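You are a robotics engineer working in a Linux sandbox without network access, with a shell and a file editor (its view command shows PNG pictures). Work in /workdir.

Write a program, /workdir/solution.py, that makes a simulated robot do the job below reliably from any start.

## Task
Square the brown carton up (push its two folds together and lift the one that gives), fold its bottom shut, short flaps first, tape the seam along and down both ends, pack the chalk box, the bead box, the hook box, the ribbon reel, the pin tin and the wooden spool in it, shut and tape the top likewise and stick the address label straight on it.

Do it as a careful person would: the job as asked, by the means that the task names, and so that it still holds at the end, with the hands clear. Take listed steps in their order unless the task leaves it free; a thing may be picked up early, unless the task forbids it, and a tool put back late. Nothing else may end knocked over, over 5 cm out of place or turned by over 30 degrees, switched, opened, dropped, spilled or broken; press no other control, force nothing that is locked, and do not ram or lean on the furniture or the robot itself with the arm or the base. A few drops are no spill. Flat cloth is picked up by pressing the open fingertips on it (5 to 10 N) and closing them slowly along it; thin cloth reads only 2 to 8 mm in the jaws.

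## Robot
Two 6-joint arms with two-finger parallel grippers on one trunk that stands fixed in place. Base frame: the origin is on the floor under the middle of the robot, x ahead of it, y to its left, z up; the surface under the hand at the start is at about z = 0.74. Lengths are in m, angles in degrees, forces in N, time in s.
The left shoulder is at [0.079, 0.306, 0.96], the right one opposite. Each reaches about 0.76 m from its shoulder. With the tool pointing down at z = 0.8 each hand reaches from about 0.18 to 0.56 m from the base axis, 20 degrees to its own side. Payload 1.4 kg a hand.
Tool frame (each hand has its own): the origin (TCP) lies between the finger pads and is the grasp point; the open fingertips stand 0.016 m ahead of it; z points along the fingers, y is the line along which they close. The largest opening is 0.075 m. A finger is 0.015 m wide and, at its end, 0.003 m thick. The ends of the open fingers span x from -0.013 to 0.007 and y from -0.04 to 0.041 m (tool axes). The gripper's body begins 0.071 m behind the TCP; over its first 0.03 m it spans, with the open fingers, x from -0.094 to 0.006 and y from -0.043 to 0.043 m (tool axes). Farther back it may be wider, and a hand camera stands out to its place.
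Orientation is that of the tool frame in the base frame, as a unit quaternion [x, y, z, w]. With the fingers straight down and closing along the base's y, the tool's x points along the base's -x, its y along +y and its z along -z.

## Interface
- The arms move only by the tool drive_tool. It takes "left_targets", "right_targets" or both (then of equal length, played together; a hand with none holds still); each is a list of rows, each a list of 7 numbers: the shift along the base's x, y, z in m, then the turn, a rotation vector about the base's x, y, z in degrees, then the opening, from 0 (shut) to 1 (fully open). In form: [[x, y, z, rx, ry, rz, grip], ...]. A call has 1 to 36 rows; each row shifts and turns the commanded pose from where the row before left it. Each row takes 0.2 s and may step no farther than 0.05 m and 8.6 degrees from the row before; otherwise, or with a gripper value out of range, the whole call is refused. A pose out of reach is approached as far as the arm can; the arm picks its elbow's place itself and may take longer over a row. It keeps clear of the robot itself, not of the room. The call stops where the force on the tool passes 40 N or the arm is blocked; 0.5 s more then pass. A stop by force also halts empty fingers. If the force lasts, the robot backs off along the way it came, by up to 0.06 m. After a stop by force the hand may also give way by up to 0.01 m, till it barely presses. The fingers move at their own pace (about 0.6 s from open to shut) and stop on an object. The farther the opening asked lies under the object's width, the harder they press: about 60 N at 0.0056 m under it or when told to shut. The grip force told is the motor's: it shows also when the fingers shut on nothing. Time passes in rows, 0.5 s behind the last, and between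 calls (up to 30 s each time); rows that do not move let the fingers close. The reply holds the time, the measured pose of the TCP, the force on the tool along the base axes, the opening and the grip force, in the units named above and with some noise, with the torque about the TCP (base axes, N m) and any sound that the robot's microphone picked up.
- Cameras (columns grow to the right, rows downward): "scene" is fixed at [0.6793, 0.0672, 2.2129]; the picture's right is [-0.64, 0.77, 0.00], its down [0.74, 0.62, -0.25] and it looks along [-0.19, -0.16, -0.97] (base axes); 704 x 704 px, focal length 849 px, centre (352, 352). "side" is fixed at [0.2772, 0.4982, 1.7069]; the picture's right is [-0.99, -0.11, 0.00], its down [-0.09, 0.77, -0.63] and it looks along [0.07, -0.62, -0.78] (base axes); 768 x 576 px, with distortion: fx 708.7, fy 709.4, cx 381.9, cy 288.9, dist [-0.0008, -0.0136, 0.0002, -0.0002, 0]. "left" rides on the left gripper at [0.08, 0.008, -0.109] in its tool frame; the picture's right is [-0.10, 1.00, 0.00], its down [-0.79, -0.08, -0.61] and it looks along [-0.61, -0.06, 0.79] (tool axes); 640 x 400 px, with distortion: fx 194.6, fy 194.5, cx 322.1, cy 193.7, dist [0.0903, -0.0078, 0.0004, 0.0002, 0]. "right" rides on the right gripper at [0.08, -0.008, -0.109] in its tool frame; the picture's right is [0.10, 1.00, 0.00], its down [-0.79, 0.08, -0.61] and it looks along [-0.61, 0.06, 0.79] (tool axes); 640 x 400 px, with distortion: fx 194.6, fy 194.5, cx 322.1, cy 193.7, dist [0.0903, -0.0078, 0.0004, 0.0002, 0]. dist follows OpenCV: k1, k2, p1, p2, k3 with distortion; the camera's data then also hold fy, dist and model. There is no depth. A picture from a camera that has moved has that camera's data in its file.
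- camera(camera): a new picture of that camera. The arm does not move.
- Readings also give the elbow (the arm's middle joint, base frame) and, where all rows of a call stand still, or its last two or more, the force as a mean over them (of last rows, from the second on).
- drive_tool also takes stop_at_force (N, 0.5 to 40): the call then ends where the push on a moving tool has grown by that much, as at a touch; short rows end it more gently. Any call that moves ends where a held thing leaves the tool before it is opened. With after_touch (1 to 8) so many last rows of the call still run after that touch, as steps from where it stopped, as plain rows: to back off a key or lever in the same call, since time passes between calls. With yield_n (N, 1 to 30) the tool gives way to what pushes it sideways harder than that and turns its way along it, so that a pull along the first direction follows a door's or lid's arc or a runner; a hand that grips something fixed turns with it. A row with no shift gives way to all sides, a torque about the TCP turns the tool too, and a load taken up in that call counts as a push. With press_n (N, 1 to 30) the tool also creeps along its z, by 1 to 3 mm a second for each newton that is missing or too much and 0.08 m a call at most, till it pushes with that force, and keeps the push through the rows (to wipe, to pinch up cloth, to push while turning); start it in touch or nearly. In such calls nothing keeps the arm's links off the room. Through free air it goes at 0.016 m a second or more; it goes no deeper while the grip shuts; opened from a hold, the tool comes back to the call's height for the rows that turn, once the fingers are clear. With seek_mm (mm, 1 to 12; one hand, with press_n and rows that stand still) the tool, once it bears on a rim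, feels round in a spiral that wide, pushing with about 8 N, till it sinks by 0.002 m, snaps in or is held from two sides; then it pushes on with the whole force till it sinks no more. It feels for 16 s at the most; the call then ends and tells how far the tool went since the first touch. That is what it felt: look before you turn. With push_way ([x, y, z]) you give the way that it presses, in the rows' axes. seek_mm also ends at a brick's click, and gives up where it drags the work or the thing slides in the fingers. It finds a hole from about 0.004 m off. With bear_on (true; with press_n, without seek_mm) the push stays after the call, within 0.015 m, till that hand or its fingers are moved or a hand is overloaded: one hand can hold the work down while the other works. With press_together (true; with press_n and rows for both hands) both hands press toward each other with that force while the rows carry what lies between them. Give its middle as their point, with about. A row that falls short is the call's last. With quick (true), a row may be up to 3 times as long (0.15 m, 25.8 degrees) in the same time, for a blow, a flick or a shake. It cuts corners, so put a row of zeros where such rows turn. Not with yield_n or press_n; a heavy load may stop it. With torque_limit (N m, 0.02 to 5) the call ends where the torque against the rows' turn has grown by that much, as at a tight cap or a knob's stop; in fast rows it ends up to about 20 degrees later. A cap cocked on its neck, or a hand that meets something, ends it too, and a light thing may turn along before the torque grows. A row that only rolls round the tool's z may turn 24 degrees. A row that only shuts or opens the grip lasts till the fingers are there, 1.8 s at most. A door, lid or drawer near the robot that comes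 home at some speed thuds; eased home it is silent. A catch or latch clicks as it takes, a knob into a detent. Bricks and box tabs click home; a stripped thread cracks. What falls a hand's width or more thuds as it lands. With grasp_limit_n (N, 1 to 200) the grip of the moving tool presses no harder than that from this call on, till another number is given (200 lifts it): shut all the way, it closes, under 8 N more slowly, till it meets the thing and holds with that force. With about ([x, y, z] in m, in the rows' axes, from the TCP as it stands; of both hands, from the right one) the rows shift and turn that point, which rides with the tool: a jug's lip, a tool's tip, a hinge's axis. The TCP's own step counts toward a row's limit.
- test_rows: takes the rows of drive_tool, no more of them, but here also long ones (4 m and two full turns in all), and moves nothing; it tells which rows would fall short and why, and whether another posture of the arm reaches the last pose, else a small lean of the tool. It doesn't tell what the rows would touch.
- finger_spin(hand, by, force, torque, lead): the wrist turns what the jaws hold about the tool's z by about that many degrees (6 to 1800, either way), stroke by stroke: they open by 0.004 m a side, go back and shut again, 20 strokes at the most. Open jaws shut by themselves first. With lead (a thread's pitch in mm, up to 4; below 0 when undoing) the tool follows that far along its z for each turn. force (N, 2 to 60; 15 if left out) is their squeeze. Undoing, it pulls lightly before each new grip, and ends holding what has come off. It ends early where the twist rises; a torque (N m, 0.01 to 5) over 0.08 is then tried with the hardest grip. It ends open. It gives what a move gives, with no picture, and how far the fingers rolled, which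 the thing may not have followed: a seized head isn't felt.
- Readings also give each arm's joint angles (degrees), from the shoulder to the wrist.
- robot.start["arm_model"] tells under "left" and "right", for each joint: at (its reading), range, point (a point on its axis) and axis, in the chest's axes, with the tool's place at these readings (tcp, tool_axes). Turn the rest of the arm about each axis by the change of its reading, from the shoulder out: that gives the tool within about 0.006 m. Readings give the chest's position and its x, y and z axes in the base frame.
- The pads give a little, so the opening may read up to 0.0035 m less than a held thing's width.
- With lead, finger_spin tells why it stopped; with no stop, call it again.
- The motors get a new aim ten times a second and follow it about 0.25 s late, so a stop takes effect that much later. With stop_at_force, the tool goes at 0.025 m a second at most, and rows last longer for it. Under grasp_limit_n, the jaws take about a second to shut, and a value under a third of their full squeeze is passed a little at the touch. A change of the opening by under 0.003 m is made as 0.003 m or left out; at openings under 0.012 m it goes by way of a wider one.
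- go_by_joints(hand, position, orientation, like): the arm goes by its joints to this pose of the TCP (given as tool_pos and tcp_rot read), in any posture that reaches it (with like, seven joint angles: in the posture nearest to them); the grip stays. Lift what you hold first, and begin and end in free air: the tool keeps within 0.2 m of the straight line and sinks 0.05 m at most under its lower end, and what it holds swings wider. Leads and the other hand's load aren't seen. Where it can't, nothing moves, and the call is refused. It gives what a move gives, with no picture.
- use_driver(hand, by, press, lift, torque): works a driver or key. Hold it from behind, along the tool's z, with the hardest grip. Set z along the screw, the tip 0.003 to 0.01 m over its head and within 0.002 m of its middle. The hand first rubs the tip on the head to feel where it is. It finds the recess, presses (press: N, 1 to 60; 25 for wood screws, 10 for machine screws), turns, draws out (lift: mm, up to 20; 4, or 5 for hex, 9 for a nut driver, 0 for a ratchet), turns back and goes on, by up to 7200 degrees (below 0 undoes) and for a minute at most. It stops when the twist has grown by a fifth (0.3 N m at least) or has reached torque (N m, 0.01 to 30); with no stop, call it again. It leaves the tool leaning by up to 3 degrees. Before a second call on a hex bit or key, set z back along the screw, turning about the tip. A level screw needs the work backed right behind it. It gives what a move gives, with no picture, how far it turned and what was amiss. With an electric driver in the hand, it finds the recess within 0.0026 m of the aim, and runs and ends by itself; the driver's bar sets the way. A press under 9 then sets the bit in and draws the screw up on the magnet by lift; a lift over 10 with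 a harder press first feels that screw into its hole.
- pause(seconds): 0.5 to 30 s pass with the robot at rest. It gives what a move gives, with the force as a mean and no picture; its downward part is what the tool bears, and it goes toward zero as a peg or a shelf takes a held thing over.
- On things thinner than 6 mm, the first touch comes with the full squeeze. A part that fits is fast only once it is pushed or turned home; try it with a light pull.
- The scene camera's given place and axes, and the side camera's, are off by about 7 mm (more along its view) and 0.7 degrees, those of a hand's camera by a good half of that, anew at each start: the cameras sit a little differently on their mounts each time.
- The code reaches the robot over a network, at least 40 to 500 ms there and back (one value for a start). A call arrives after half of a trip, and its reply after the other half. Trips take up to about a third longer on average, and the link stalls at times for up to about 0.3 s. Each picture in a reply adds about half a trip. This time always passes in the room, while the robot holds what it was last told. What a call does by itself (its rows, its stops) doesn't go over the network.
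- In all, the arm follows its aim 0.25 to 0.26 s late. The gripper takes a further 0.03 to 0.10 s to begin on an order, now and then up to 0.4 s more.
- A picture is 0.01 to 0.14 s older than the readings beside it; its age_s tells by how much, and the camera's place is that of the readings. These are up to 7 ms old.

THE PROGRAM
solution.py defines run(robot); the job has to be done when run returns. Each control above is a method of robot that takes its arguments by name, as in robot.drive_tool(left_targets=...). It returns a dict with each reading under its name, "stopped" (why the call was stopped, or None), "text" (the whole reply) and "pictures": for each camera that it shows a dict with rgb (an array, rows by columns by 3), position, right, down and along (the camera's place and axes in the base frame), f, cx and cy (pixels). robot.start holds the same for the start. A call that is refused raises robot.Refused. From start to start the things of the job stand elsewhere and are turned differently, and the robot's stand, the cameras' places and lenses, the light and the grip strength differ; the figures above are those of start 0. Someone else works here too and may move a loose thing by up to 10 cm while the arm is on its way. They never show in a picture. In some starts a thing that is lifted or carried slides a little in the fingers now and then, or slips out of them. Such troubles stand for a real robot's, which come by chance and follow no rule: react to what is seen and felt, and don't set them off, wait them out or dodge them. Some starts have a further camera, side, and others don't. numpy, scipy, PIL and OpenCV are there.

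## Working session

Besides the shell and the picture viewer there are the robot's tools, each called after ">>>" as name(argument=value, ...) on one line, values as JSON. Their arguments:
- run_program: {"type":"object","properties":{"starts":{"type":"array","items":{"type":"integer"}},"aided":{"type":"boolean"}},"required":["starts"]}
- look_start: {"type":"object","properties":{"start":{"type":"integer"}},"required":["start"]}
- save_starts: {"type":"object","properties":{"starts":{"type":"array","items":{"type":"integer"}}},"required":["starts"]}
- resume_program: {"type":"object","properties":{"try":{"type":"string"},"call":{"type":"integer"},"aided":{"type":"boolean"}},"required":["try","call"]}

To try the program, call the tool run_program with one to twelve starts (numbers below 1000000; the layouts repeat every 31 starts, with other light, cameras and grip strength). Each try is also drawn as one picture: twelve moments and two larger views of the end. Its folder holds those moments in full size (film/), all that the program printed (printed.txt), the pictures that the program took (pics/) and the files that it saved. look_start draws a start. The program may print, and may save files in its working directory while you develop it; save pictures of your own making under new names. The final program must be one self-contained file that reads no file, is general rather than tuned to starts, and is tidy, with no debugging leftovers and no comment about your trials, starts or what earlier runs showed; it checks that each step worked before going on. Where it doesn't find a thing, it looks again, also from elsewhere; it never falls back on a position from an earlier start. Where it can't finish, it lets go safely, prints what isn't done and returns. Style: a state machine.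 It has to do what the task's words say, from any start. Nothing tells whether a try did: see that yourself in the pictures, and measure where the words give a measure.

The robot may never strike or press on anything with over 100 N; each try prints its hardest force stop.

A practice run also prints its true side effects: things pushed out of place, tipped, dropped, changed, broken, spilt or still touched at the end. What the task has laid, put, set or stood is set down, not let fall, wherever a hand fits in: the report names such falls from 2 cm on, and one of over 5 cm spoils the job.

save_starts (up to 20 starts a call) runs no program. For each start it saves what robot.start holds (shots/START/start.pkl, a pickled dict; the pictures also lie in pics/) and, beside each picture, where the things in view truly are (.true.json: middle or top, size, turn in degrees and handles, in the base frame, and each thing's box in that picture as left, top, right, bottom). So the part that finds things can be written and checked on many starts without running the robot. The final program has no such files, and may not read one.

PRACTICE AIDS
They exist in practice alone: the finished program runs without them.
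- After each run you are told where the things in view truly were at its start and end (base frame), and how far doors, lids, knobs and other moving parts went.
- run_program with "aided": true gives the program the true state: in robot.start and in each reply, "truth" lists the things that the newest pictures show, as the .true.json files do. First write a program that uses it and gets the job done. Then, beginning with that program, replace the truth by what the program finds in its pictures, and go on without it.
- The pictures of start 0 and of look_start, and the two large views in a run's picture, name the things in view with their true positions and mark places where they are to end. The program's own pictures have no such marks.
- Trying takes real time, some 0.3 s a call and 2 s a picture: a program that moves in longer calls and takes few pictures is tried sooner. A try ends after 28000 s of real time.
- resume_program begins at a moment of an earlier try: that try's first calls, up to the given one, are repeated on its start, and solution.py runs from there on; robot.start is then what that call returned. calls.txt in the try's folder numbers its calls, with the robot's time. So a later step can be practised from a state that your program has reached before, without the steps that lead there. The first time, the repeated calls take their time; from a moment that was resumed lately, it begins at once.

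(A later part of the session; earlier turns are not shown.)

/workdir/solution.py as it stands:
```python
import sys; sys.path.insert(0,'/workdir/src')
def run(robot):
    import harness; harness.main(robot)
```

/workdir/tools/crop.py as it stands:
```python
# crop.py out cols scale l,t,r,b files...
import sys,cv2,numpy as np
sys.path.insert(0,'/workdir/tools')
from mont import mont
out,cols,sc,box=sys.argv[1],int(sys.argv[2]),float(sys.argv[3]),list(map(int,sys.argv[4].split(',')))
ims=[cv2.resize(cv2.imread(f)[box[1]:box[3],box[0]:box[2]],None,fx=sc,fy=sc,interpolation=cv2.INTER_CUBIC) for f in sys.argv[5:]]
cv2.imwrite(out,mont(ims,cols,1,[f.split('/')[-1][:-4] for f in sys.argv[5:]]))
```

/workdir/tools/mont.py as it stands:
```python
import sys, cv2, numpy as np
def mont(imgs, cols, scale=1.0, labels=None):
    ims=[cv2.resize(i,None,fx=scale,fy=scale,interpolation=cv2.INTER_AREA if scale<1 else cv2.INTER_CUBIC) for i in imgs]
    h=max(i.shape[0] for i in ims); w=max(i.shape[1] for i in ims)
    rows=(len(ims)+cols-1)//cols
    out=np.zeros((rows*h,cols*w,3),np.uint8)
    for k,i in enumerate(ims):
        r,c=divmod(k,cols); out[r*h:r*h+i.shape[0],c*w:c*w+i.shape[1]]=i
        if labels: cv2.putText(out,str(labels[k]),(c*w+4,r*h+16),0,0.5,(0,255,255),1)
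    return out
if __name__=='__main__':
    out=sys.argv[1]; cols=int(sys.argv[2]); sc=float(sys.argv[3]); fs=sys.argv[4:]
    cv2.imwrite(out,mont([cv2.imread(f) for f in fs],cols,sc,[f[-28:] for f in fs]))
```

```bash
cd /workdir; cat runs/073_start16/log.txt | cut -c1-220 | tail -32; ls runs/073_start16 runs/073_start16/pics | head -80; cat tools/lc.sh tools/draw.py
```

```text
14 t35 true_up:99<survey:18 L13 [0.4032, -0.1224, 0.9054] F[-3.3, 2.4, -0.2] w0.0000 
16 t41 true_up:106<survey:18 L22 [0.3087, 0.4162, 1.0763] F[-0.4, -1.5, -1.2] w0.0000 
17 t44 true_up:99<survey:18 R13 [0.3791, -0.1846, 1.0026] F[-1.1, -1.2, -0.7] w0.0000 
19 t47 true_up:99<survey:18 R7 [0.2519, -0.1178, 0.929] F[-0.9, 2.4, -0.4] w0.0000 
21 t52 true_up:99<survey:18 R17 [0.4484, -0.2606, 0.9057] F[0.4, -0.3, -0.5] w0.0000 
23 t55 true_up:99<survey:18 R11 [0.2643, -0.2964, 0.927] F[0.5, 0.1, -0.1] w0.0000 
25 t63 true_up:99<survey:18 R33 [0.3603, -0.2417, 0.8998] F[-0.8, 0.5, -0.4] w0.0000 
27 t66 true_up:106<survey:18 R9 [0.3106, -0.2788, 1.185] F[-0.2, -0.4, -1.6] w0.0000 
30 t78 go_both:41<open_up:72 L24 [0.2656, -0.158, 0.8117] F[-0.2, -1.3, 0.7] w0.0000 
31 t81 go_both:41<open_up:72 R13 [0.4103, -0.4131, 0.8096] F[-1.7, 0.9, 0.4] w0.0000 
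35 t84 touch_table:18<open_up:75 R3 [0.4111, -0.4131, 0.7677] F[-1.4, 1.0, 1.3] w0.0000 
36 t87 touch_table:19<open_up:75 R15 [0.4121, -0.4127, 0.7544] F[0.1, 0.3, 1.9] w0.0000 stopped in row 9 (right hand): the force on the tool changed by as much as was asked; the commanded pose now lies on the row's line,
37 t88 open_up:76<square:36 R1 [0.4115, -0.4122, 0.7551] F[1.0, -0.3, -1.3] w0.0000 
38 t89 touch_table:18<pin_lower_layer:59 L3 [0.2642, -0.1591, 0.7719] F[0.3, -0.7, 1.6] w0.0000 
39 t92 touch_table:19<pin_lower_layer:59 L15 [0.2652, -0.1579, 0.7575] F[-0.9, -0.9, 2.5] w0.0000 stopped in row 9 (left hand): the force on the tool changed by as much as was asked; the commanded pose now lies on the ro
40 t94 pin_lower_layer:60<open_up:77 L6 [0.2752, -0.1589, 0.762] F[-0.1, 1.4, -1.0] w0.0000 
41 t94 pin_lower_layer:61<open_up:77 L1 [0.2759, -0.1605, 0.7637] F[-0.9, 0.7, -0.4] w0.0000 
42 t96 pin_lower_layer:61<open_up:77 L1 [0.2761, -0.1597, 0.7639] F[0.9, -2.5, -0.5] w0.0000 
43 t97 pin_lower_layer:62<open_up:77 L5 [0.2899, -0.1577, 0.7656] F[0.0, 1.7, 1.0] w0.0000 
44 t99 pin_lower_layer:63<open_up:77 L9 [0.2925, -0.1587, 0.7612] F[-1.0, 1.4, 0.4] w0.0000 stopped in row 6 (left hand): the force on the tool changed by as much as was asked; the commanded pose now lies on the row's li
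45 t102 open_up:78<square:36 L12 [0.2896, -0.157, 0.7546] F[-1.4, 0.3, 21.9] w0.0000 
49 t112 swing:82<open_up:84 R36 [0.4108, -0.3616, 0.8408] F[-0.1, -5.3, 0.9] w0.0000 
50 t113 swing:82<open_up:84 R2 [0.4105, -0.357, 0.847] F[1.0, -5.6, 0.7] w0.0000 
54 t123 swing:82<open_up:89 R36 [0.4056, -0.248, 0.8979] F[0.2, -0.1, -0.5] w0.0000 
55 t125 swing:82<open_up:89 R4 [0.4061, -0.2864, 0.8911] F[-2.0, 0.7, 0.8] w0.0000 
56 t126 open_up:91<square:36 R3 [0.4075, -0.3187, 0.9208] F[-2.8, 1.2, -0.6] w0.0000 
57 t129 open_up:92<square:36 L10 [0.2663, -0.1605, 0.7706] F[0.2, -1.3, 0.2] w0.0000 
58 t133 locate:121<square:37 L19 [0.3213, 0.037, 0.9972] F[-0.4, -0.1, 1.0] w0.0000 
59 t136 locate:121<square:37 R8 [0.334, -0.2265, 1.0384] F[-1.2, 0.2, -0.4] w0.0000 
63 t144 go:36<pinch:96 R21 [0.2811, -0.1647, 0.9106] F[-0.6, -0.6, 1.0] w0.0547 
64 t146 pinch:97<raise_up:109 R4 [0.3142, -0.1656, 0.889] F[-1.6, -1.3, 0.7] w0.0547 
65 t150 pinch:98<raise_up:109 R1 [0.3173, -0.1678, 0.8967] F[-0.6, -1.8, 1.8] w0.0130 
runs/073_start16:
calls.txt
film
film.png
finds.pkl
fits.pkl
log.txt
pics
printed.txt
solution.py
state_1.pkl
state_28.pkl
state_29.pkl
state_62.pkl

runs/073_start16/pics:
000_left.json
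000_left.png
000_right.json
000_right.png
000_scene.json
000_scene.png
000_side.json
000_side.png
005_scene.json
005_scene.png
008_left.json
008_left.png
010_left.json
010_left.png
014_left.json
014_left.png
017_left.json
017_left.png
019_left.json
019_left.png
023_right.json
023_right.png
026_right.json
026_right.png
028_right.json
028_right.png
031_right.json
031_right.png
034_right.json
034_right.png
036_scene.json
036_scene.png
037_scene.json
037_scene.png
041_scene.json
041_scene.png
042_left.json
042_left.png
043_right.json
043_right.png
058_scene.json
058_scene.png
059_left.json
059_left.png
060_right.json
060_right.png
064_scene.json
064_scene.png
065_left.json
065_left.png
066_right.json
066_right.png
075_scene.json
075_scene.png
076_left.json
076_left.png
077_right.json
077_right.png
082_scene.json
082_scene.png
083_left.json
083_left.png
084_right.json
084_right.png
#!/bin/bash
# cropped montage of the last run's pictures: lc.sh cols scale box [grep pattern] [tail n]
cd /workdir; o=${O:-v/a.png}; rm -f $o; d=${D:-$(ls -d runs/* | sort -V | tail -1)}; echo $d
python3 tools/crop.py $o $1 $2 $3 $(ls $d/pics/*.png | sort -V | grep -v /000_ | grep -E "${4:-.}" | tail -${5:-100})
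import sys; sys.path.insert(0,'/workdir/src'); sys.path.insert(0,'/workdir/tools')
from vision import *
from mont import mont
def canvas(v): return np.clip(np.exp(v.log)-8,0,255).astype(np.uint8)[...,::-1].copy()
def draw(im,v,shape,move=None,col=(0,255,0),k=1):
    v=copy.copy(v)
    if move is not None: v.T=move@v.T; v.hidden=np.column_stack([apply(move,v.hidden[:,:3]),v.hidden[:,3]])
    o=Outline(v,shape.blocks(),5.0)
    for p,fr in zip(o.uv,o.kind): cv2.circle(im,tuple(np.rint(((p+0.5)*k-0.5)*4).astype(int).tolist()),4,col if fr==0 or col[2] else [0,(255,255,0),(0,255,255),(255,80,0)][fr],-1,cv2.LINE_AA,2)
    return im
```

View /workdir/runs/073_start16/film.png

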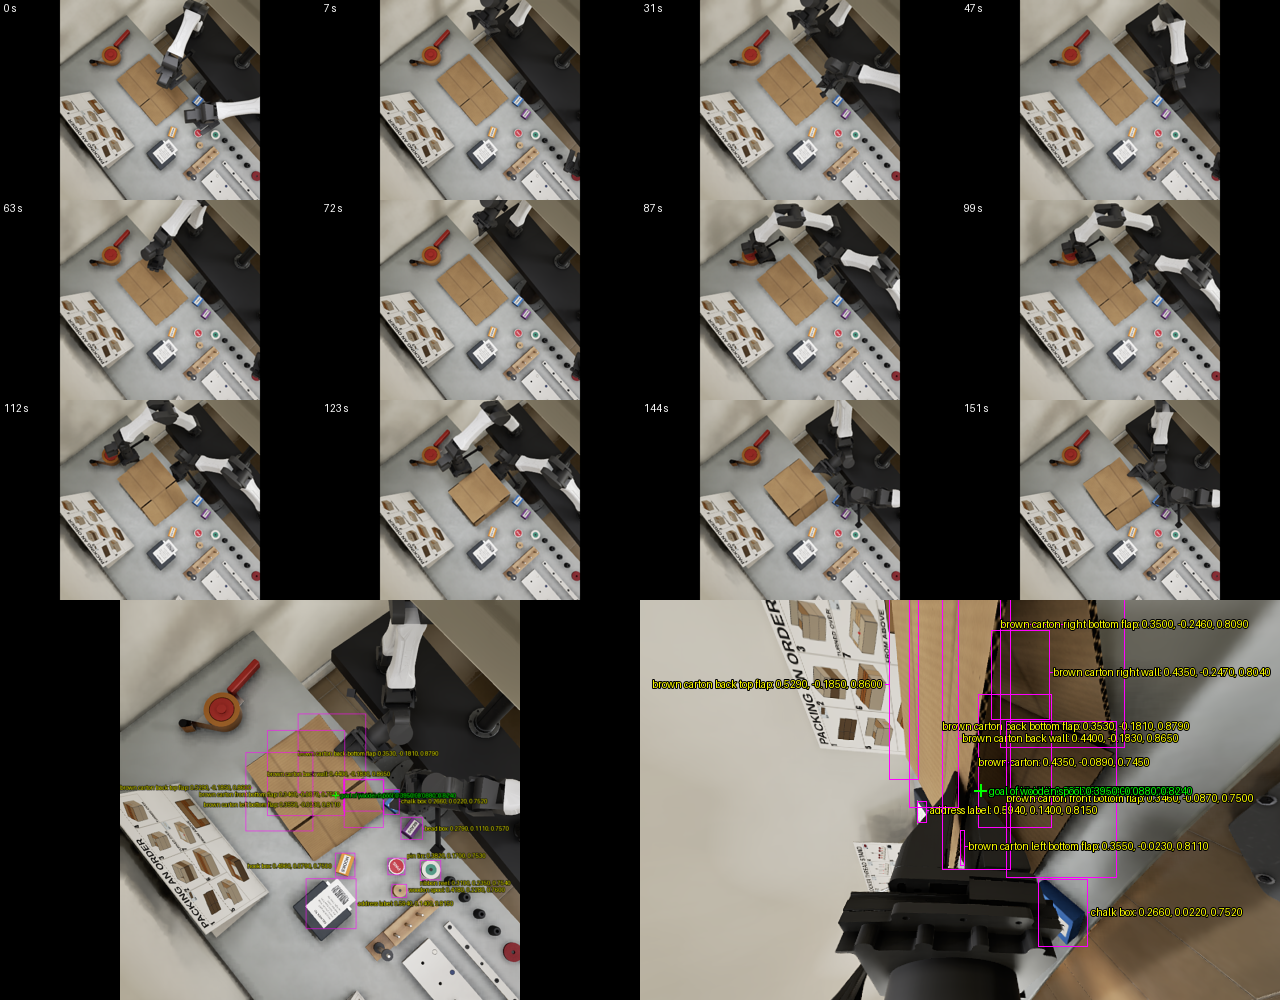

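```bash
cd /workdir; sed -n 60,143p src/dev.py; for r in 049 052 054 055 056; do echo "#### $r"; cat runs/${r}_start16/solution.py | grep -v '^import\|^from'; done
```

```text
def choose2(hand,pts,blocks,opening,others=None,azs=range(-180,180,20),p0s=(25,35),p1s=(45,55,65,75),rolls=range(-90,91,30),tip=TIP):
    """orientation path: pitch goes from p0 to p1"""
    best=(-99,None); n=len(pts)
    for az in azs:
        for r in rolls:
            for p0 in p0s:
                for p1 in p1s:
                    Rf=lambda s,az=az,r=r,p0=p0,p1=p1: axes(aim(az,p0+(p1-p0)*min(1,max(0,s))),aim(az+90,0))@rz(r)
                    m=99
                    for i in [n-1,0]+list(range(1,n-1)):
                        R=Rf(i/(n-1)); m=min(m,comfort(hand,frame(pts[i]-R@tip,R),opening,blocks[i],others and others[i]))
                        if m<=best[0]: break
                    if m>best[0]: best=(m,Rf,(az,p0,p1,r))
    print(hand,round(best[0]),best[2:],file=__import__('sys').stderr); return best[1]
def RZ(az,p): return axes(aim(az,p),aim(az+90,0))
TABLE16=[standing((0.4,0.27),0,(0.5,0.5,0.08)),WALL16]
def boxof(eye,default,H=0.179):
    t=eye.t.get('C',dict(yaw=default[2],centre=(default[0],default[1],0))); yaw=t['yaw']; return Box(vec(*t['centre'])+0.0767*rz(yaw)@vec(0,1,0),yaw,90,H)
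def solid(B): return [standing(B.c,B.yaw,(0.235,0.16,B.H+0.076))]+TABLE16
def bend(a,B,k,deg,ang,h='right',alongs=(-0.02,0,0.02),lift=0.008):
    hg,n,t,_=B.hinge(k); ax=np.cross(UP,n); best=(-999,)
    def arc(G,th,l): R=turn(ax,th); return frame(hg+R@(G[:3,3]-hg)+l*UP,R@G[:3,:3])
    bl=[b for i,b in enumerate(B.blocks(ang)) if i//2!='LRNF'.index(k)]+TABLE16
    for al in alongs:
        for lean in range(-50,51,10):
            for sg in (1,-1):
                G=frame(hg+0.063*UP-0.002*n+al*t,axes(turn(n,lean)@-UP,sg*n))
                E=arc(G,deg,lift)
                m=min(comfort(h,T,0.04,bl,a.balls(other(h))) for T in (shifted(G,-0.045*G[:3,2]),G,E,shifted(E,-0.03*E[:3,2]+0.02*UP)))
                if m>best[0]: best=(m,G,(al,lean,sg))
    m,G,w=best; print('bend',k,round(m),w,file=__import__('sys').stderr)
    a.travel(h,shifted(G,-0.045*G[:3,2]),solid(B),0.04); a.line(h,G); a.settle(h,G); a.grip(h,0,grasp_limit_n=40); G=a.cmd[h]
    a.run({h:[arc(G,0,lift/2)]+[arc(G,x,lift) for x in np.arange(0,deg+1,5)]+[arc(G,x,lift/2) for x in np.arange(deg,deg*0.55,-5)]+[arc(G,deg*0.53,0)]})
    a.grip(h,0.03); a.shift(h,-0.04*a.cmd[h][:3,2]+0.005*UP)
def squeeze(a,B,k,w1,ang,h='right'):
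    hg,n,t,_=B.hinge(k); Rm=RZ(B.yaw+90,78)
    def at(x,z,w): return frame(hg+(x-w/2-0.002)*n+z*UP-0.025*B.f-Rm@TIP,Rm)
    def go(*pts,w=0.075,step=0.006):
        path=[a.cmd[h]]
        for p in pts: path+=between(path[-1],at(*p,w),step)
        a.run({h:path[1:]},{h:w})
    a.travel(h,at(0.05,0.06,0.075),B.blocks(ang)+TABLE16,0.075); a.settle(h,at(0.05,0.06,0.075))
    go((0.052,-0.02)); go((0.052,-0.035),w=0.058); go((0.038,-0.042),w=0.042); go((w1-0.004,-0.042),w=w1)
    go((0.04,-0.025),w=0.055); go((0.05,0.0),(0.05,0.06))
def sidebend(a,B,k,deg,ang,h='left',lift=0.002,report=None):
    hg,n,t,_=B.hinge(k); ax=np.cross(UP,n); s=B.e*SIDE[h]; best=(-999,); t0=ang.get(k,0)
    def arc(G,th,l): R=turn(ax,th); return frame(hg+R@(G[:3,3]-hg)+l*UP,R@G[:3,:3])
    bl=[b for i,b in enumerate(B.blocks(ang)) if i!=2*'LRNF'.index(k)]+TABLE16
    for p in range(-10,61,10):
        for sg in (1,-1):
            G=frame(hg+0.06*UP-0.002*n-0.098*s,axes(s*cs(p)[0]-UP*cs(p)[1],sg*n))
            G0=arc(G,t0,0)
            m=min(comfort(h,T,0.02,bl,a.balls(other(h))) for T in (shifted(G0,-0.045*G0[:3,2]),G0,arc(G,deg/2,lift),arc(G,deg,lift)))
            if m>best[0]: best=(m,G0,(p,sg))
    m,G,w=best; print('sidebend',k,round(m),w,file=__import__('sys').stderr)
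    a.travel(h,shifted(G,-0.045*G[:3,2]),solid(B),0.04); a.line(h,G); a.settle(h,G); a.grip(h,0,grasp_limit_n=60); G=a.cmd[h]
    a.run({h:[arc(G,x-t0,lift) for x in np.linspace(t0,deg,int((deg-t0)/6)+2)]})
    if report: report()
    a.run({h:[arc(G,x-t0,0) for x in np.linspace(deg,deg*0.5,8)]})
    a.grip(h,0.025); a.shift(h,-0.045*a.cmd[h][:3,2])
GUNB=np.array([[u-0.231,v+0.035,0,r] for u,v,r in [(-0.05,0,0.018),(-0.02,0,0.018),(0.01,0,0.018),(0.06,0.005,0.028),(0.1,0.025,0.035),(0.125,0.05,0.035),(0.125,0,0.035),(0.15,0.025,0.035),(0.19,-0.015,0.03),(0.228,-0.03,0.03)]])
def gun_load(G): return np.column_stack([apply(inv(G),GUNB[:,:3]),GUNB[:,3]])
def heard(a): return [t for t in a.last['text'].split('\n') if not t.startswith(('left','right','time','chest'))]
class Gun:
    def __init__(s,a,B,eye): s.a=a; s.B=B; s.eye=eye; s.G=gun_grasp(25,1,0.04); s.top=B.c+UP*B.H; s.off=np.zeros(3)
    def where(s):
        Q=s.a.pose('right')@inv(s.G); d=Q[:3,3]-s.top; return vec(d@s.B.e,d@s.B.f,d[2]),math.degrees(math.atan2(-Q[2,0],Q[:3,0]@s.B.e))
    def go(s,x,z,b=88,fx=0,fz=0,y=0,pic='scene',step=0.005,free=(1,1,0),rounds=3):
        a,B=s.a,s.B; hs=[]
        for i in range(rounds):
            p=vec(x,y,z)+s.off; P=gun_pose(s.top+p[0]*B.e+p[2]*UP+p[1]*B.f,-B.e,b)
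            a.line('right',loaded('right',P@s.G,[(3.7*UP,apply(P,(-0.12,0.045,0))),(fx*B.e+fz*UP,P[:3,3])]),step); hs+=heard(a)
            d,bb=s.where(); err=(vec(x,y,z)-d)*free
            if np.abs(err).max()<0.004: break
            s.off+=0.7*err
        print((x,z,b,fx,fz),'roller',np.round(d,3),'b',round(bb),'off',np.round(s.off,3),np.round([a.force('right')@v for v in (B.e,B.f,UP)],1),hs)
        if pic: s.eye.pic(pic)
def lastcmd(run,h,k=-1):
    import pickle,glob
    f=open(glob.glob('/workdir/runs/%s_*/log.pkl'%run)[0],'rb'); c=[]
    try:
        while 1: c.append(pickle.load(f)[1].get(h,c and c[-1]))
    except EOFError: return c[k]
CAM=vec(0.08,0,-0.109); LOOK=vec(-0.61,0,0.79)
#### 049
def run(robot):
    a=Arms(robot); eye=Eye(robot); D=(0.4,-0.168,-59)
    B=boxof(eye,D)
    def rep(): print(np.round(a.force('left'),1),end=' '); eye.state('left')
    sidebend(a,B,'N',90,dict(L=90,R=92,F=28,N=38),report=rep); eye.state('left'); B=boxof(eye,D)
    sidebend(a,B,'F',90,dict(L=90,R=92,F=28,N=43),report=rep); eye.state('left'); B=boxof(eye,D)
    h='right'
    G=lying((0.396,-0.5587),14); T=G@gun_grasp(20,0,0.05)
    a.travel(h,shifted(T,-0.08*T[:3,2]),solid(B),0.06)
    a.line(h,T); a.settle(h,T); a.grip(h,0,grasp_limit_n=200)
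    a.shift(h,0.035*UP,0.01)
    G2=lying((0.37,-0.49),55); T2=G2@gun_grasp(20,0,0.05)
    a.line(h,shifted(T2,0.035*UP))
    a.line(h,shifted(T2,0.005*UP),0.005)
    a.grip(h,0.06); a.shift(h,-0.09*T2[:3,2]); eye.state('right')
    G3=lying(*gun_truth(eye.t['red tape gun'])) if 'red tape gun' in eye.t else G2; T=G3@gun_grasp(25,1,0.04)
    a.travel(h,shifted(T,-0.09*T[:3,2]),[standing(G3[:3,3],0,(0.5,0.5,0.05))]+solid(B))
    a.line(h,T); a.settle(h,T); a.grip(h,0)
    a.shift(h,0.08*UP,0.01); eye.state('right','scene')
#### 052
def run(robot):
    a=Arms(robot); eye=Eye(robot); D=(0.408,-0.196,-57); h='right'; a.opening[h]=0
    B=boxof(eye,D); top=B.c+UP*B.H; s=-B.e
    W=gun_pose(top+0.16*B.e-0.03*UP,s,88)@gun_grasp(25,1,0.04); print(margin(h,W),ik(h,W),file=sys.stderr)
    a.load[h]=gun_load(gun_grasp(25,1,0.04))
    a.travel(h,shifted(W,0.06*UP+0.02*B.e),solid(B),step=0.025)
    R=RZ(B.yaw,40); L=tipped(top-0.07*B.e+0.075*UP-0.003*B.f,R)
    a.travel('left',L,B.blocks(dict(L=90,R=90,F=42,N=36))+TABLE16,0.075); a.settle('left',L)
    eye.state('left','right','side','scene')
#### 054
def run(robot):
    a=Arms(robot); eye=Eye(robot); D=(0.408,-0.196,-57); h='right'; a.opening[h]=0
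    B=boxof(eye,D); l='left'; top=B.c+UP*B.H
    Ls=[]
    for sg in (1,-1):
        R=axes(aim(B.yaw,10),sg*UP); L=frame(top-0.07*B.e+0.085*UP-R@vec(-0.044,-sg*0.043,-0.075),R)
        Ls.append((min(comfort(l,shifted(L,-d*UP),0,TABLE16,a.balls(h)) for d in (0,0.1)),sg,L))
    print([x[:2] for x in Ls],file=sys.stderr); L=max(Ls)[2]
    a.travel(l,L,B.blocks(dict(L=90,R=90,F=42,N=36))+TABLE16,0.01); a.settle(l,L); eye.state(l,'side')
    a.shift(l,-0.04*UP,0.006); brief(a,l); eye.state(l)
    a.shift(l,-0.03*UP,0.006); brief(a,l); eye.state(l)
    for i in range(5):
        a.shift(l,-0.012*UP,0.006); brief(a,l)
        if a.force(l)[2]>18: break
    eye.state(l,'side','scene')
#### 055
def run(robot):
    a=Arms(robot); eye=Eye(robot); D=(0.412,-0.208,-57); h='right'; a.opening[h]=0
    B=boxof(eye,D); top=B.c+UP*B.H; s=-B.e
    def W(x,z,b=88): return gun_pose(top+x*B.e+z*UP,s,b)@gun_grasp(25,1,0.04)
    a.line(h,W(0.155,-0.05),0.01); a.settle(h,W(0.155,-0.05)); brief(a,h); eye.state('scene')
    off=a.cmd[h]@inv(W(0.155,-0.05))
    for x,z in ((0.125,-0.05),(0.10,-0.05),(0.085,-0.05),(0.085,-0.015),(0.1,0.015),(0.085,0.005),(0.07,-0.005)):
        a.line(h,off@W(x,z),0.004); brief(a,h,(x,z)); print([t for t in a.last['text'].split('\n') if not t.startswith(('left_','right_','time','chest'))]); eye.state('scene')
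    eye.state('left')
#### 056
def run(robot):
    a=Arms(robot); eye=Eye(robot); D=(0.412,-0.208,-57); h='right'; a.opening[h]=0
    B=boxof(eye,D); g=Gun(a,B,eye)
    import pickle
    def lastcmd(run,h):
        f=open('/workdir/runs/%s_start16/log.pkl'%run,'rb'); c=None
        try:
            while 1: c=pickle.load(f)[1].get(h,c)
        except EOFError: return c
    a.cmd[h]=lastcmd('055',h); a.cmd['left']=lastcmd('054','left')
    g.go(0.115,0.022,88,-2,0); g.go(0.10,0.018,88,-2,-4); g.go(0.06,0.018,88,-2,-4)
    a.shift('left',0.11*UP,0.008); eye.state('scene')
    a.shift('left',0.05*UP-0.2*B.e); eye.state('scene')
    g.go(0.0,0.018,80,-2,-4); g.go(-0.06,0.018,70,-2,-4); eye.state('left')
```

```bash
cd /workdir; for r in 064 068 069 071; do echo "#### $r"; cat runs/${r}_start16/solution.py | grep -v '^import\|^from'; done; cat runs/068_start16/printed.txt | cut -c1-200 | head -40
```

```text
#### 064
def run(robot):
    a=Arms(robot); eye=Eye(robot); D=(0.422,-0.226,-56); h='right'; a.opening[h]=0; l='left'
    B=boxof(eye,D); g=Gun(a,B,eye); a.cmd[h]=lastcmd('058',h); a.load[h]=gun_load(g.G); a.cmd[l]=a.pose(l)
    P=dict(pic=None,y=0.003); g.off=vec(0,-0.012,0)
    g.go(-0.19,0.06,70,0,0,rounds=1,**P); g.go(0.02,0.06,70,0,0,rounds=1,**P)
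    L=tipped(g.top-0.085*B.e+0.105*B.f-0.025*UP,RZ(B.yaw-42,20))
    a.travel(l,L,[standing(B.c,B.yaw,(0.227,0.157,B.H))],0); a.settle(l,L); a.shift(l,-0.05*B.f,0.008)
    for i in range(4):
        eye.state('scene'); B=boxof(eye,(0.42,-0.245,-44))
        if B.yaw>-46: break
        a.shift(l,-0.008*B.f,0.004)
    a.shift(l,0.03*B.f); a.shift(l,0.07*UP); g=Gun(a,B,eye); g.off=vec(0,-0.012,0)
    p=g.top-0.075*B.e+0.058*B.f; L=tipped(p,RZ(B.yaw-48,18)@rz(-30))
    a.line(l,shifted(L,0.045*UP)); a.settle(l,shifted(L,0.045*UP)); a.line(l,shifted(L,0.012*UP))
    a.line(l,loaded(l,shifted(L,0.012*UP),[(-15*UP,p)]),0.008); brief(a,l); eye.state('scene')
    g.go(-0.04,0.05,60,0,0,**P); g.go(-0.04,0.022,60,0,-6,**P);g.go(-0.09,0.022,52,-1,-6,**P)
    P=dict(pic=None,y=0.003,rounds=1,free=(0,0,0))
    for x in (-0.12,-0.13,-0.14,-0.15,-0.16,-0.17,-0.18):
        g.go(x,0.02,45,-1,-4,**P); d,b=g.where()
        if d[2]<0.008 or d[0]<-0.146: break
    g.go(-0.15,-0.005,40,0,-1,**P); eye.state('left')
    g.go(-0.14,-0.005,40,3,0,**P); eye.state('left')
    g.go(-0.14,-0.03,40,3,-1,**P)
    g.go(-0.14,-0.055,40,3,-1,**P); eye.state('left')
    for b in (44,48,52,56,60,64): g.go(-0.14,-0.055,b,3,0,**P)
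    eye.state('left'); g.go(-0.16,-0.05,60,0,0,**P); g.go(-0.18,0.04,65,0,0,**P); eye.state('scene','left','side')
#### 068
def run(robot):
    a=Arms(robot); eye=Eye(robot); D=(0.403,-0.254,-45); h='right'; a.opening[h]=0; l='left'; a.opening[l]=0
    B=boxof(eye,D); g=Gun(a,B,eye); a.cmd[h]=lastcmd('064',h,22); a.load[h]=gun_load(g.G); a.cmd[l]=lastcmd('064',l,13)
    g.off=vec(-0.003,-0.008,0)
    P=dict(pic=None,y=-0.002,rounds=1,free=(0,0,0))
    g.go(-0.15,-0.003,38,0,-1,**P); g.go(-0.15,-0.018,38,0,-1,**P); g.go(-0.14,-0.018,38,1,-1,**P); g.go(-0.14,-0.018,38,5.5,-1,**P)
    for z in (-0.026,-0.034,-0.042,-0.05,-0.058,-0.066,-0.074): g.go(-0.14,z,38,5.5,-1,**P)
    for b in (45,50,55,60,65):
        g.go(-0.137,-0.074,b,1.5,-1,**P)
        if 'snap' in a.last['text']: break
    g.go(-0.16,-0.055,b,0,0,**P); g.go(-0.17,0.04,65,0,0,**P); eye.state('scene','left','side')
#### 069
def run(robot):
    a=Arms(robot); eye=Eye(robot); D=(0.403,-0.254,-45); h='right'; a.opening[h]=0; l='left'; a.opening[l]=0
    B=boxof(eye,D); g=Gun(a,B,eye); a.cmd[h]=lastcmd('068',h); a.load[h]=gun_load(g.G); a.cmd[l]=lastcmd('064',l,13)
    g.off=vec(-0.003,-0.008,0)
    P=dict(pic=None,y=-0.002,rounds=1,free=(0,0,0))
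    g.go(-0.155,-0.07,56,0,-1,step=0.012,**P)
    for z in (-0.08,-0.087,-0.094,-0.101,-0.108,-0.115,-0.125):
        g.go(-0.146,z,56,0.5,-1,**P)
        if 'snap' in a.last['text']: break
    g.go(-0.17,-0.07,60,0,0,step=0.012,**P); g.go(-0.17,0.05,65,0,0,step=0.015,**P); g.go(0,0.07,70,0,0,step=0.02,**P)
    box=[standing(B.c,B.yaw,(0.227,0.157,B.H))]+TABLE16
    a.line(l,shifted(a.pose(l),0.05*UP),0.01); eye.pic('left'); a.park(l,box)
    T=lying((0.36,-0.49),60)@g.G
    a.travel(h,shifted(T,0.21*UP),box)
    T=lying((0.33,-0.5),40)@g.G
    a.line(h,shifted(T,0.21*UP)); a.line(h,shifted(T,0.03*UP)); a.line(h,shifted(T,0.002*UP),0.005); a.grip(h,0.05); a.load[h]=None; a.shift(h,0.1*UP)
    eye.state('scene')
    p0=B.c-0.09*B.e-0.078*B.f+0.12*UP; c0=B.c+0.113*B.e; R0=RZ(30,55)
    a.travel(h,tipped(p0-0.03*B.f,R0),box,0); a.line(h,tipped(p0,R0),0.008)
    a.run({h:[tipped(c0+rz(-t)@(p0-c0),R0) for t in np.arange(0,35,2.0)]}); a.shift(h,vec(-0.04,-0.02,0)); a.park(h,[standing((0.52,-0.17),-80,(0.23,0.16,0.18))]); eye.state('scene')
    B=boxof(eye,(0.44,-0.18,-80)); box=[standing(B.c,B.yaw,(0.227,0.157,B.H)),standing((0.45,-0.45),40,(0.35,0.15,0.06))]+TABLE16
    pv=B.c+0.097*UP-0.05*B.f; sweep=[Block(frame(pv,rz(B.yaw)),(0.1135,0.17,0.17))]+[standing((0.4,0.24),0,(0.5,0.5,0.04)),WALL16]
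    R={}; p={}
    for k in HANDS:
        p[k]=pv-SIDE[k]*0.1135*B.e
        R[k]=choose(k,[p[k],p[k]+0.07*UP],[sweep]*2,0,azs=range(-180,180,15),pitches=(15,30,45,55),ok=lambda R:SIDE[k]*R[:,2]@B.e>0.55)
    for k in HANDS:
        T=tipped(p[k]-SIDE[k]*0.03*B.e,R[k]); a.travel(k,T,box,0); a.settle(k,T); eye.pic(k)
    def at(d,F): return {k:loaded(k,tipped(p[k]+d,R[k]),[(SIDE[k]*F*B.e,p[k]+d)]) for k in HANDS}
    def go(d,F,n=8):
        T=at(d,F); a.run({k:[blend(a.cmd[k],T[k],(i+1)/n) for i in range(n)] for k in HANDS})
    go(0*UP,0); go(0*UP,7); [brief(a,k) for k in HANDS]; eye.state('scene')
    for z in (0.03,0.06,0.08): go(z*UP,7); eye.state('scene')
    for z in (0.06,0.04,0.03): go(z*UP,7); eye.state('scene')
    go(0.03*UP,0); eye.state('scene')
#### 071
def run(robot):
    a=Arms(robot); eye=Eye(robot); h='right'; a.opening[h]=0; l='left'; a.opening[l]=0
    e=aim(-74,0); f=np.cross(UP,e); c=vec(0.522,-0.153,0.897)
    box=[standing(c-0.037*f,-74,(0.227,0.18,0.157)),standing((0.45,-0.45),40,(0.35,0.15,0.06)),standing((0.4,0.24),0,(0.5,0.5,0.035)),standing((0.62,0.14),0,(0.13,0.12,0.08)),standing((0.54,0.31),0,(0.04,0.04,0.23)),WALL16]
    d=aim(4,0); a.cmd[l]=lastcmd('070',l,-5)
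    def rep(cam=l):
        eye.pic(cam); t=eye.new.get('address label',{}); print(np.round(a.pose(l)[:3,3],3),a.force(l),a.width(l),[t.get(k) for k in ('centre','yaw','tilt','foot_top_z')],eye.new.get('label feeder',{}).get('centre'),heard(a))
    def mv(dd,k=l,step=0.005):
        s=a.play({k:between(a.cmd[k],shifted(a.cmd[k],dd),step)})
        if s: print(s)
    for dd in (0.015*UP+0.003*d,0.015*UP+0.003*d,0.015*UP+0.003*d,0.015*UP+0.003*d,0.02*UP,0.12*UP): mv(dd); rep()
    T=frame(c-0.085*e+0.10*UP,axes(aim(-74,12),UP)); a.line(l,T); a.settle(l,T); rep()
    R=RZ(35,55); P=tipped(c+0.0*e+0.06*UP,R)
    a.travel(h,shifted(P,0.06*e),box,0); a.settle(h,shifted(P,0.06*e)); rep(h)
    for z in (0.04,0.02,0.015,0.01): mv(-z*UP); rep(h)
    a.line(h,P); mv(-0.065*UP,h); brief(a,h); rep(h)
    a.grip(l,0.012); rep(h); mv(-0.04*e); rep(h); mv(-0.04*e+0.03*UP); rep(h)
    mv(0.04*UP,h); rep(h); eye.pic('scene')
(-0.15, -0.003, 38, 0, -1) roller [-0.148 -0.001  0.005] b 37 off [-0.003 -0.008  0.   ] [ 1.6 -0.8 -4.4] []
(-0.15, -0.018, 38, 0, -1) roller [-0.146 -0.001 -0.009] b 37 off [-0.003 -0.008  0.   ] [-0.1 -0.1 -3.8] []
(-0.14, -0.018, 38, 1, -1) roller [-0.142  0.002 -0.011] b 38 off [-0.003 -0.008  0.   ] [-3.3  0.8 -3.1] []
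(-0.14, -0.018, 38, 5.5, -1) roller [-0.14   0.001 -0.012] b 38 off [-0.003 -0.008  0.   ] [-4.9  1.3 -4.5] ['heard: rip']
(-0.14, -0.026, 38, 5.5, -1) roller [-0.14   0.001 -0.019] b 38 off [-0.003 -0.008  0.   ] [-6.2 -1.4 -2.5] ['heard: rip']
(-0.14, -0.034, 38, 5.5, -1) roller [-0.14   0.001 -0.027] b 38 off [-0.003 -0.008  0.   ] [-4.9 -0.5 -3.2] []
(-0.14, -0.042, 38, 5.5, -1) roller [-0.14   0.001 -0.035] b 38 off [-0.003 -0.008  0.   ] [-6.3 -0.9 -0.8] []
(-0.14, -0.05, 38, 5.5, -1) roller [-0.14   0.002 -0.043] b 38 off [-0.003 -0.008  0.   ] [-6.6 -0.2 -3.3] ['heard: rip']
(-0.14, -0.058, 38, 5.5, -1) roller [-0.141  0.001 -0.05 ] b 38 off [-0.003 -0.008  0.   ] [-5.3 -0.5 -2. ] []
(-0.14, -0.066, 38, 5.5, -1) roller [-0.141  0.001 -0.059] b 38 off [-0.003 -0.008  0.   ] [-6.4 -0.6 -2.6] []
(-0.14, -0.074, 38, 5.5, -1) roller [-0.141  0.001 -0.067] b 38 off [-0.003 -0.008  0.   ] [-5.6 -0.4 -2.5] []
(-0.137, -0.074, 45, 1.5, -1) roller [-0.141  0.004 -0.068] b 45 off [-0.003 -0.008  0.   ] [-2.3 -0.4 -5.2] []
(-0.137, -0.074, 50, 1.5, -1) roller [-0.143  0.007 -0.065] b 50 off [-0.003 -0.008  0.   ] [-2.3 -2.1 -4.6] []
(-0.137, -0.074, 55, 1.5, -1) roller [-0.149  0.012 -0.062] b 56 off [-0.003 -0.008  0.   ] [-6.   1.1 -2.4] []
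(-0.137, -0.074, 60, 1.5, -1) roller [-0.154  0.02  -0.058] b 62 off [-0.003 -0.008  0.   ] [-5.8  0.6 -1.3] []
(-0.137, -0.074, 65, 1.5, -1) roller [-0.159  0.024 -0.053] b 67 off [-0.003 -0.008  0.   ] [-9.2 -1.6  1.5] []
(-0.16, -0.055, 65, 0, 0) roller [-0.154 -0.001 -0.045] b 64 off [-0.003 -0.008  0.   ] [ 0.1 -1.  -4.9] []
(-0.17, 0.04, 65, 0, 0) roller [-0.164  0.001  0.051] b 63 off [-0.003 -0.008  0.   ] [ 0.2 -1.1 -5. ] []
C [0.403, -0.254, 0.866] y-45.0 t90 | backB 87.8 | frontB 90.1 | leftB 89.8 | leftW 90.4 | rightB 91.4 | red tape gun [0.332, -0.08, 1.107] y-42.0 t89
```

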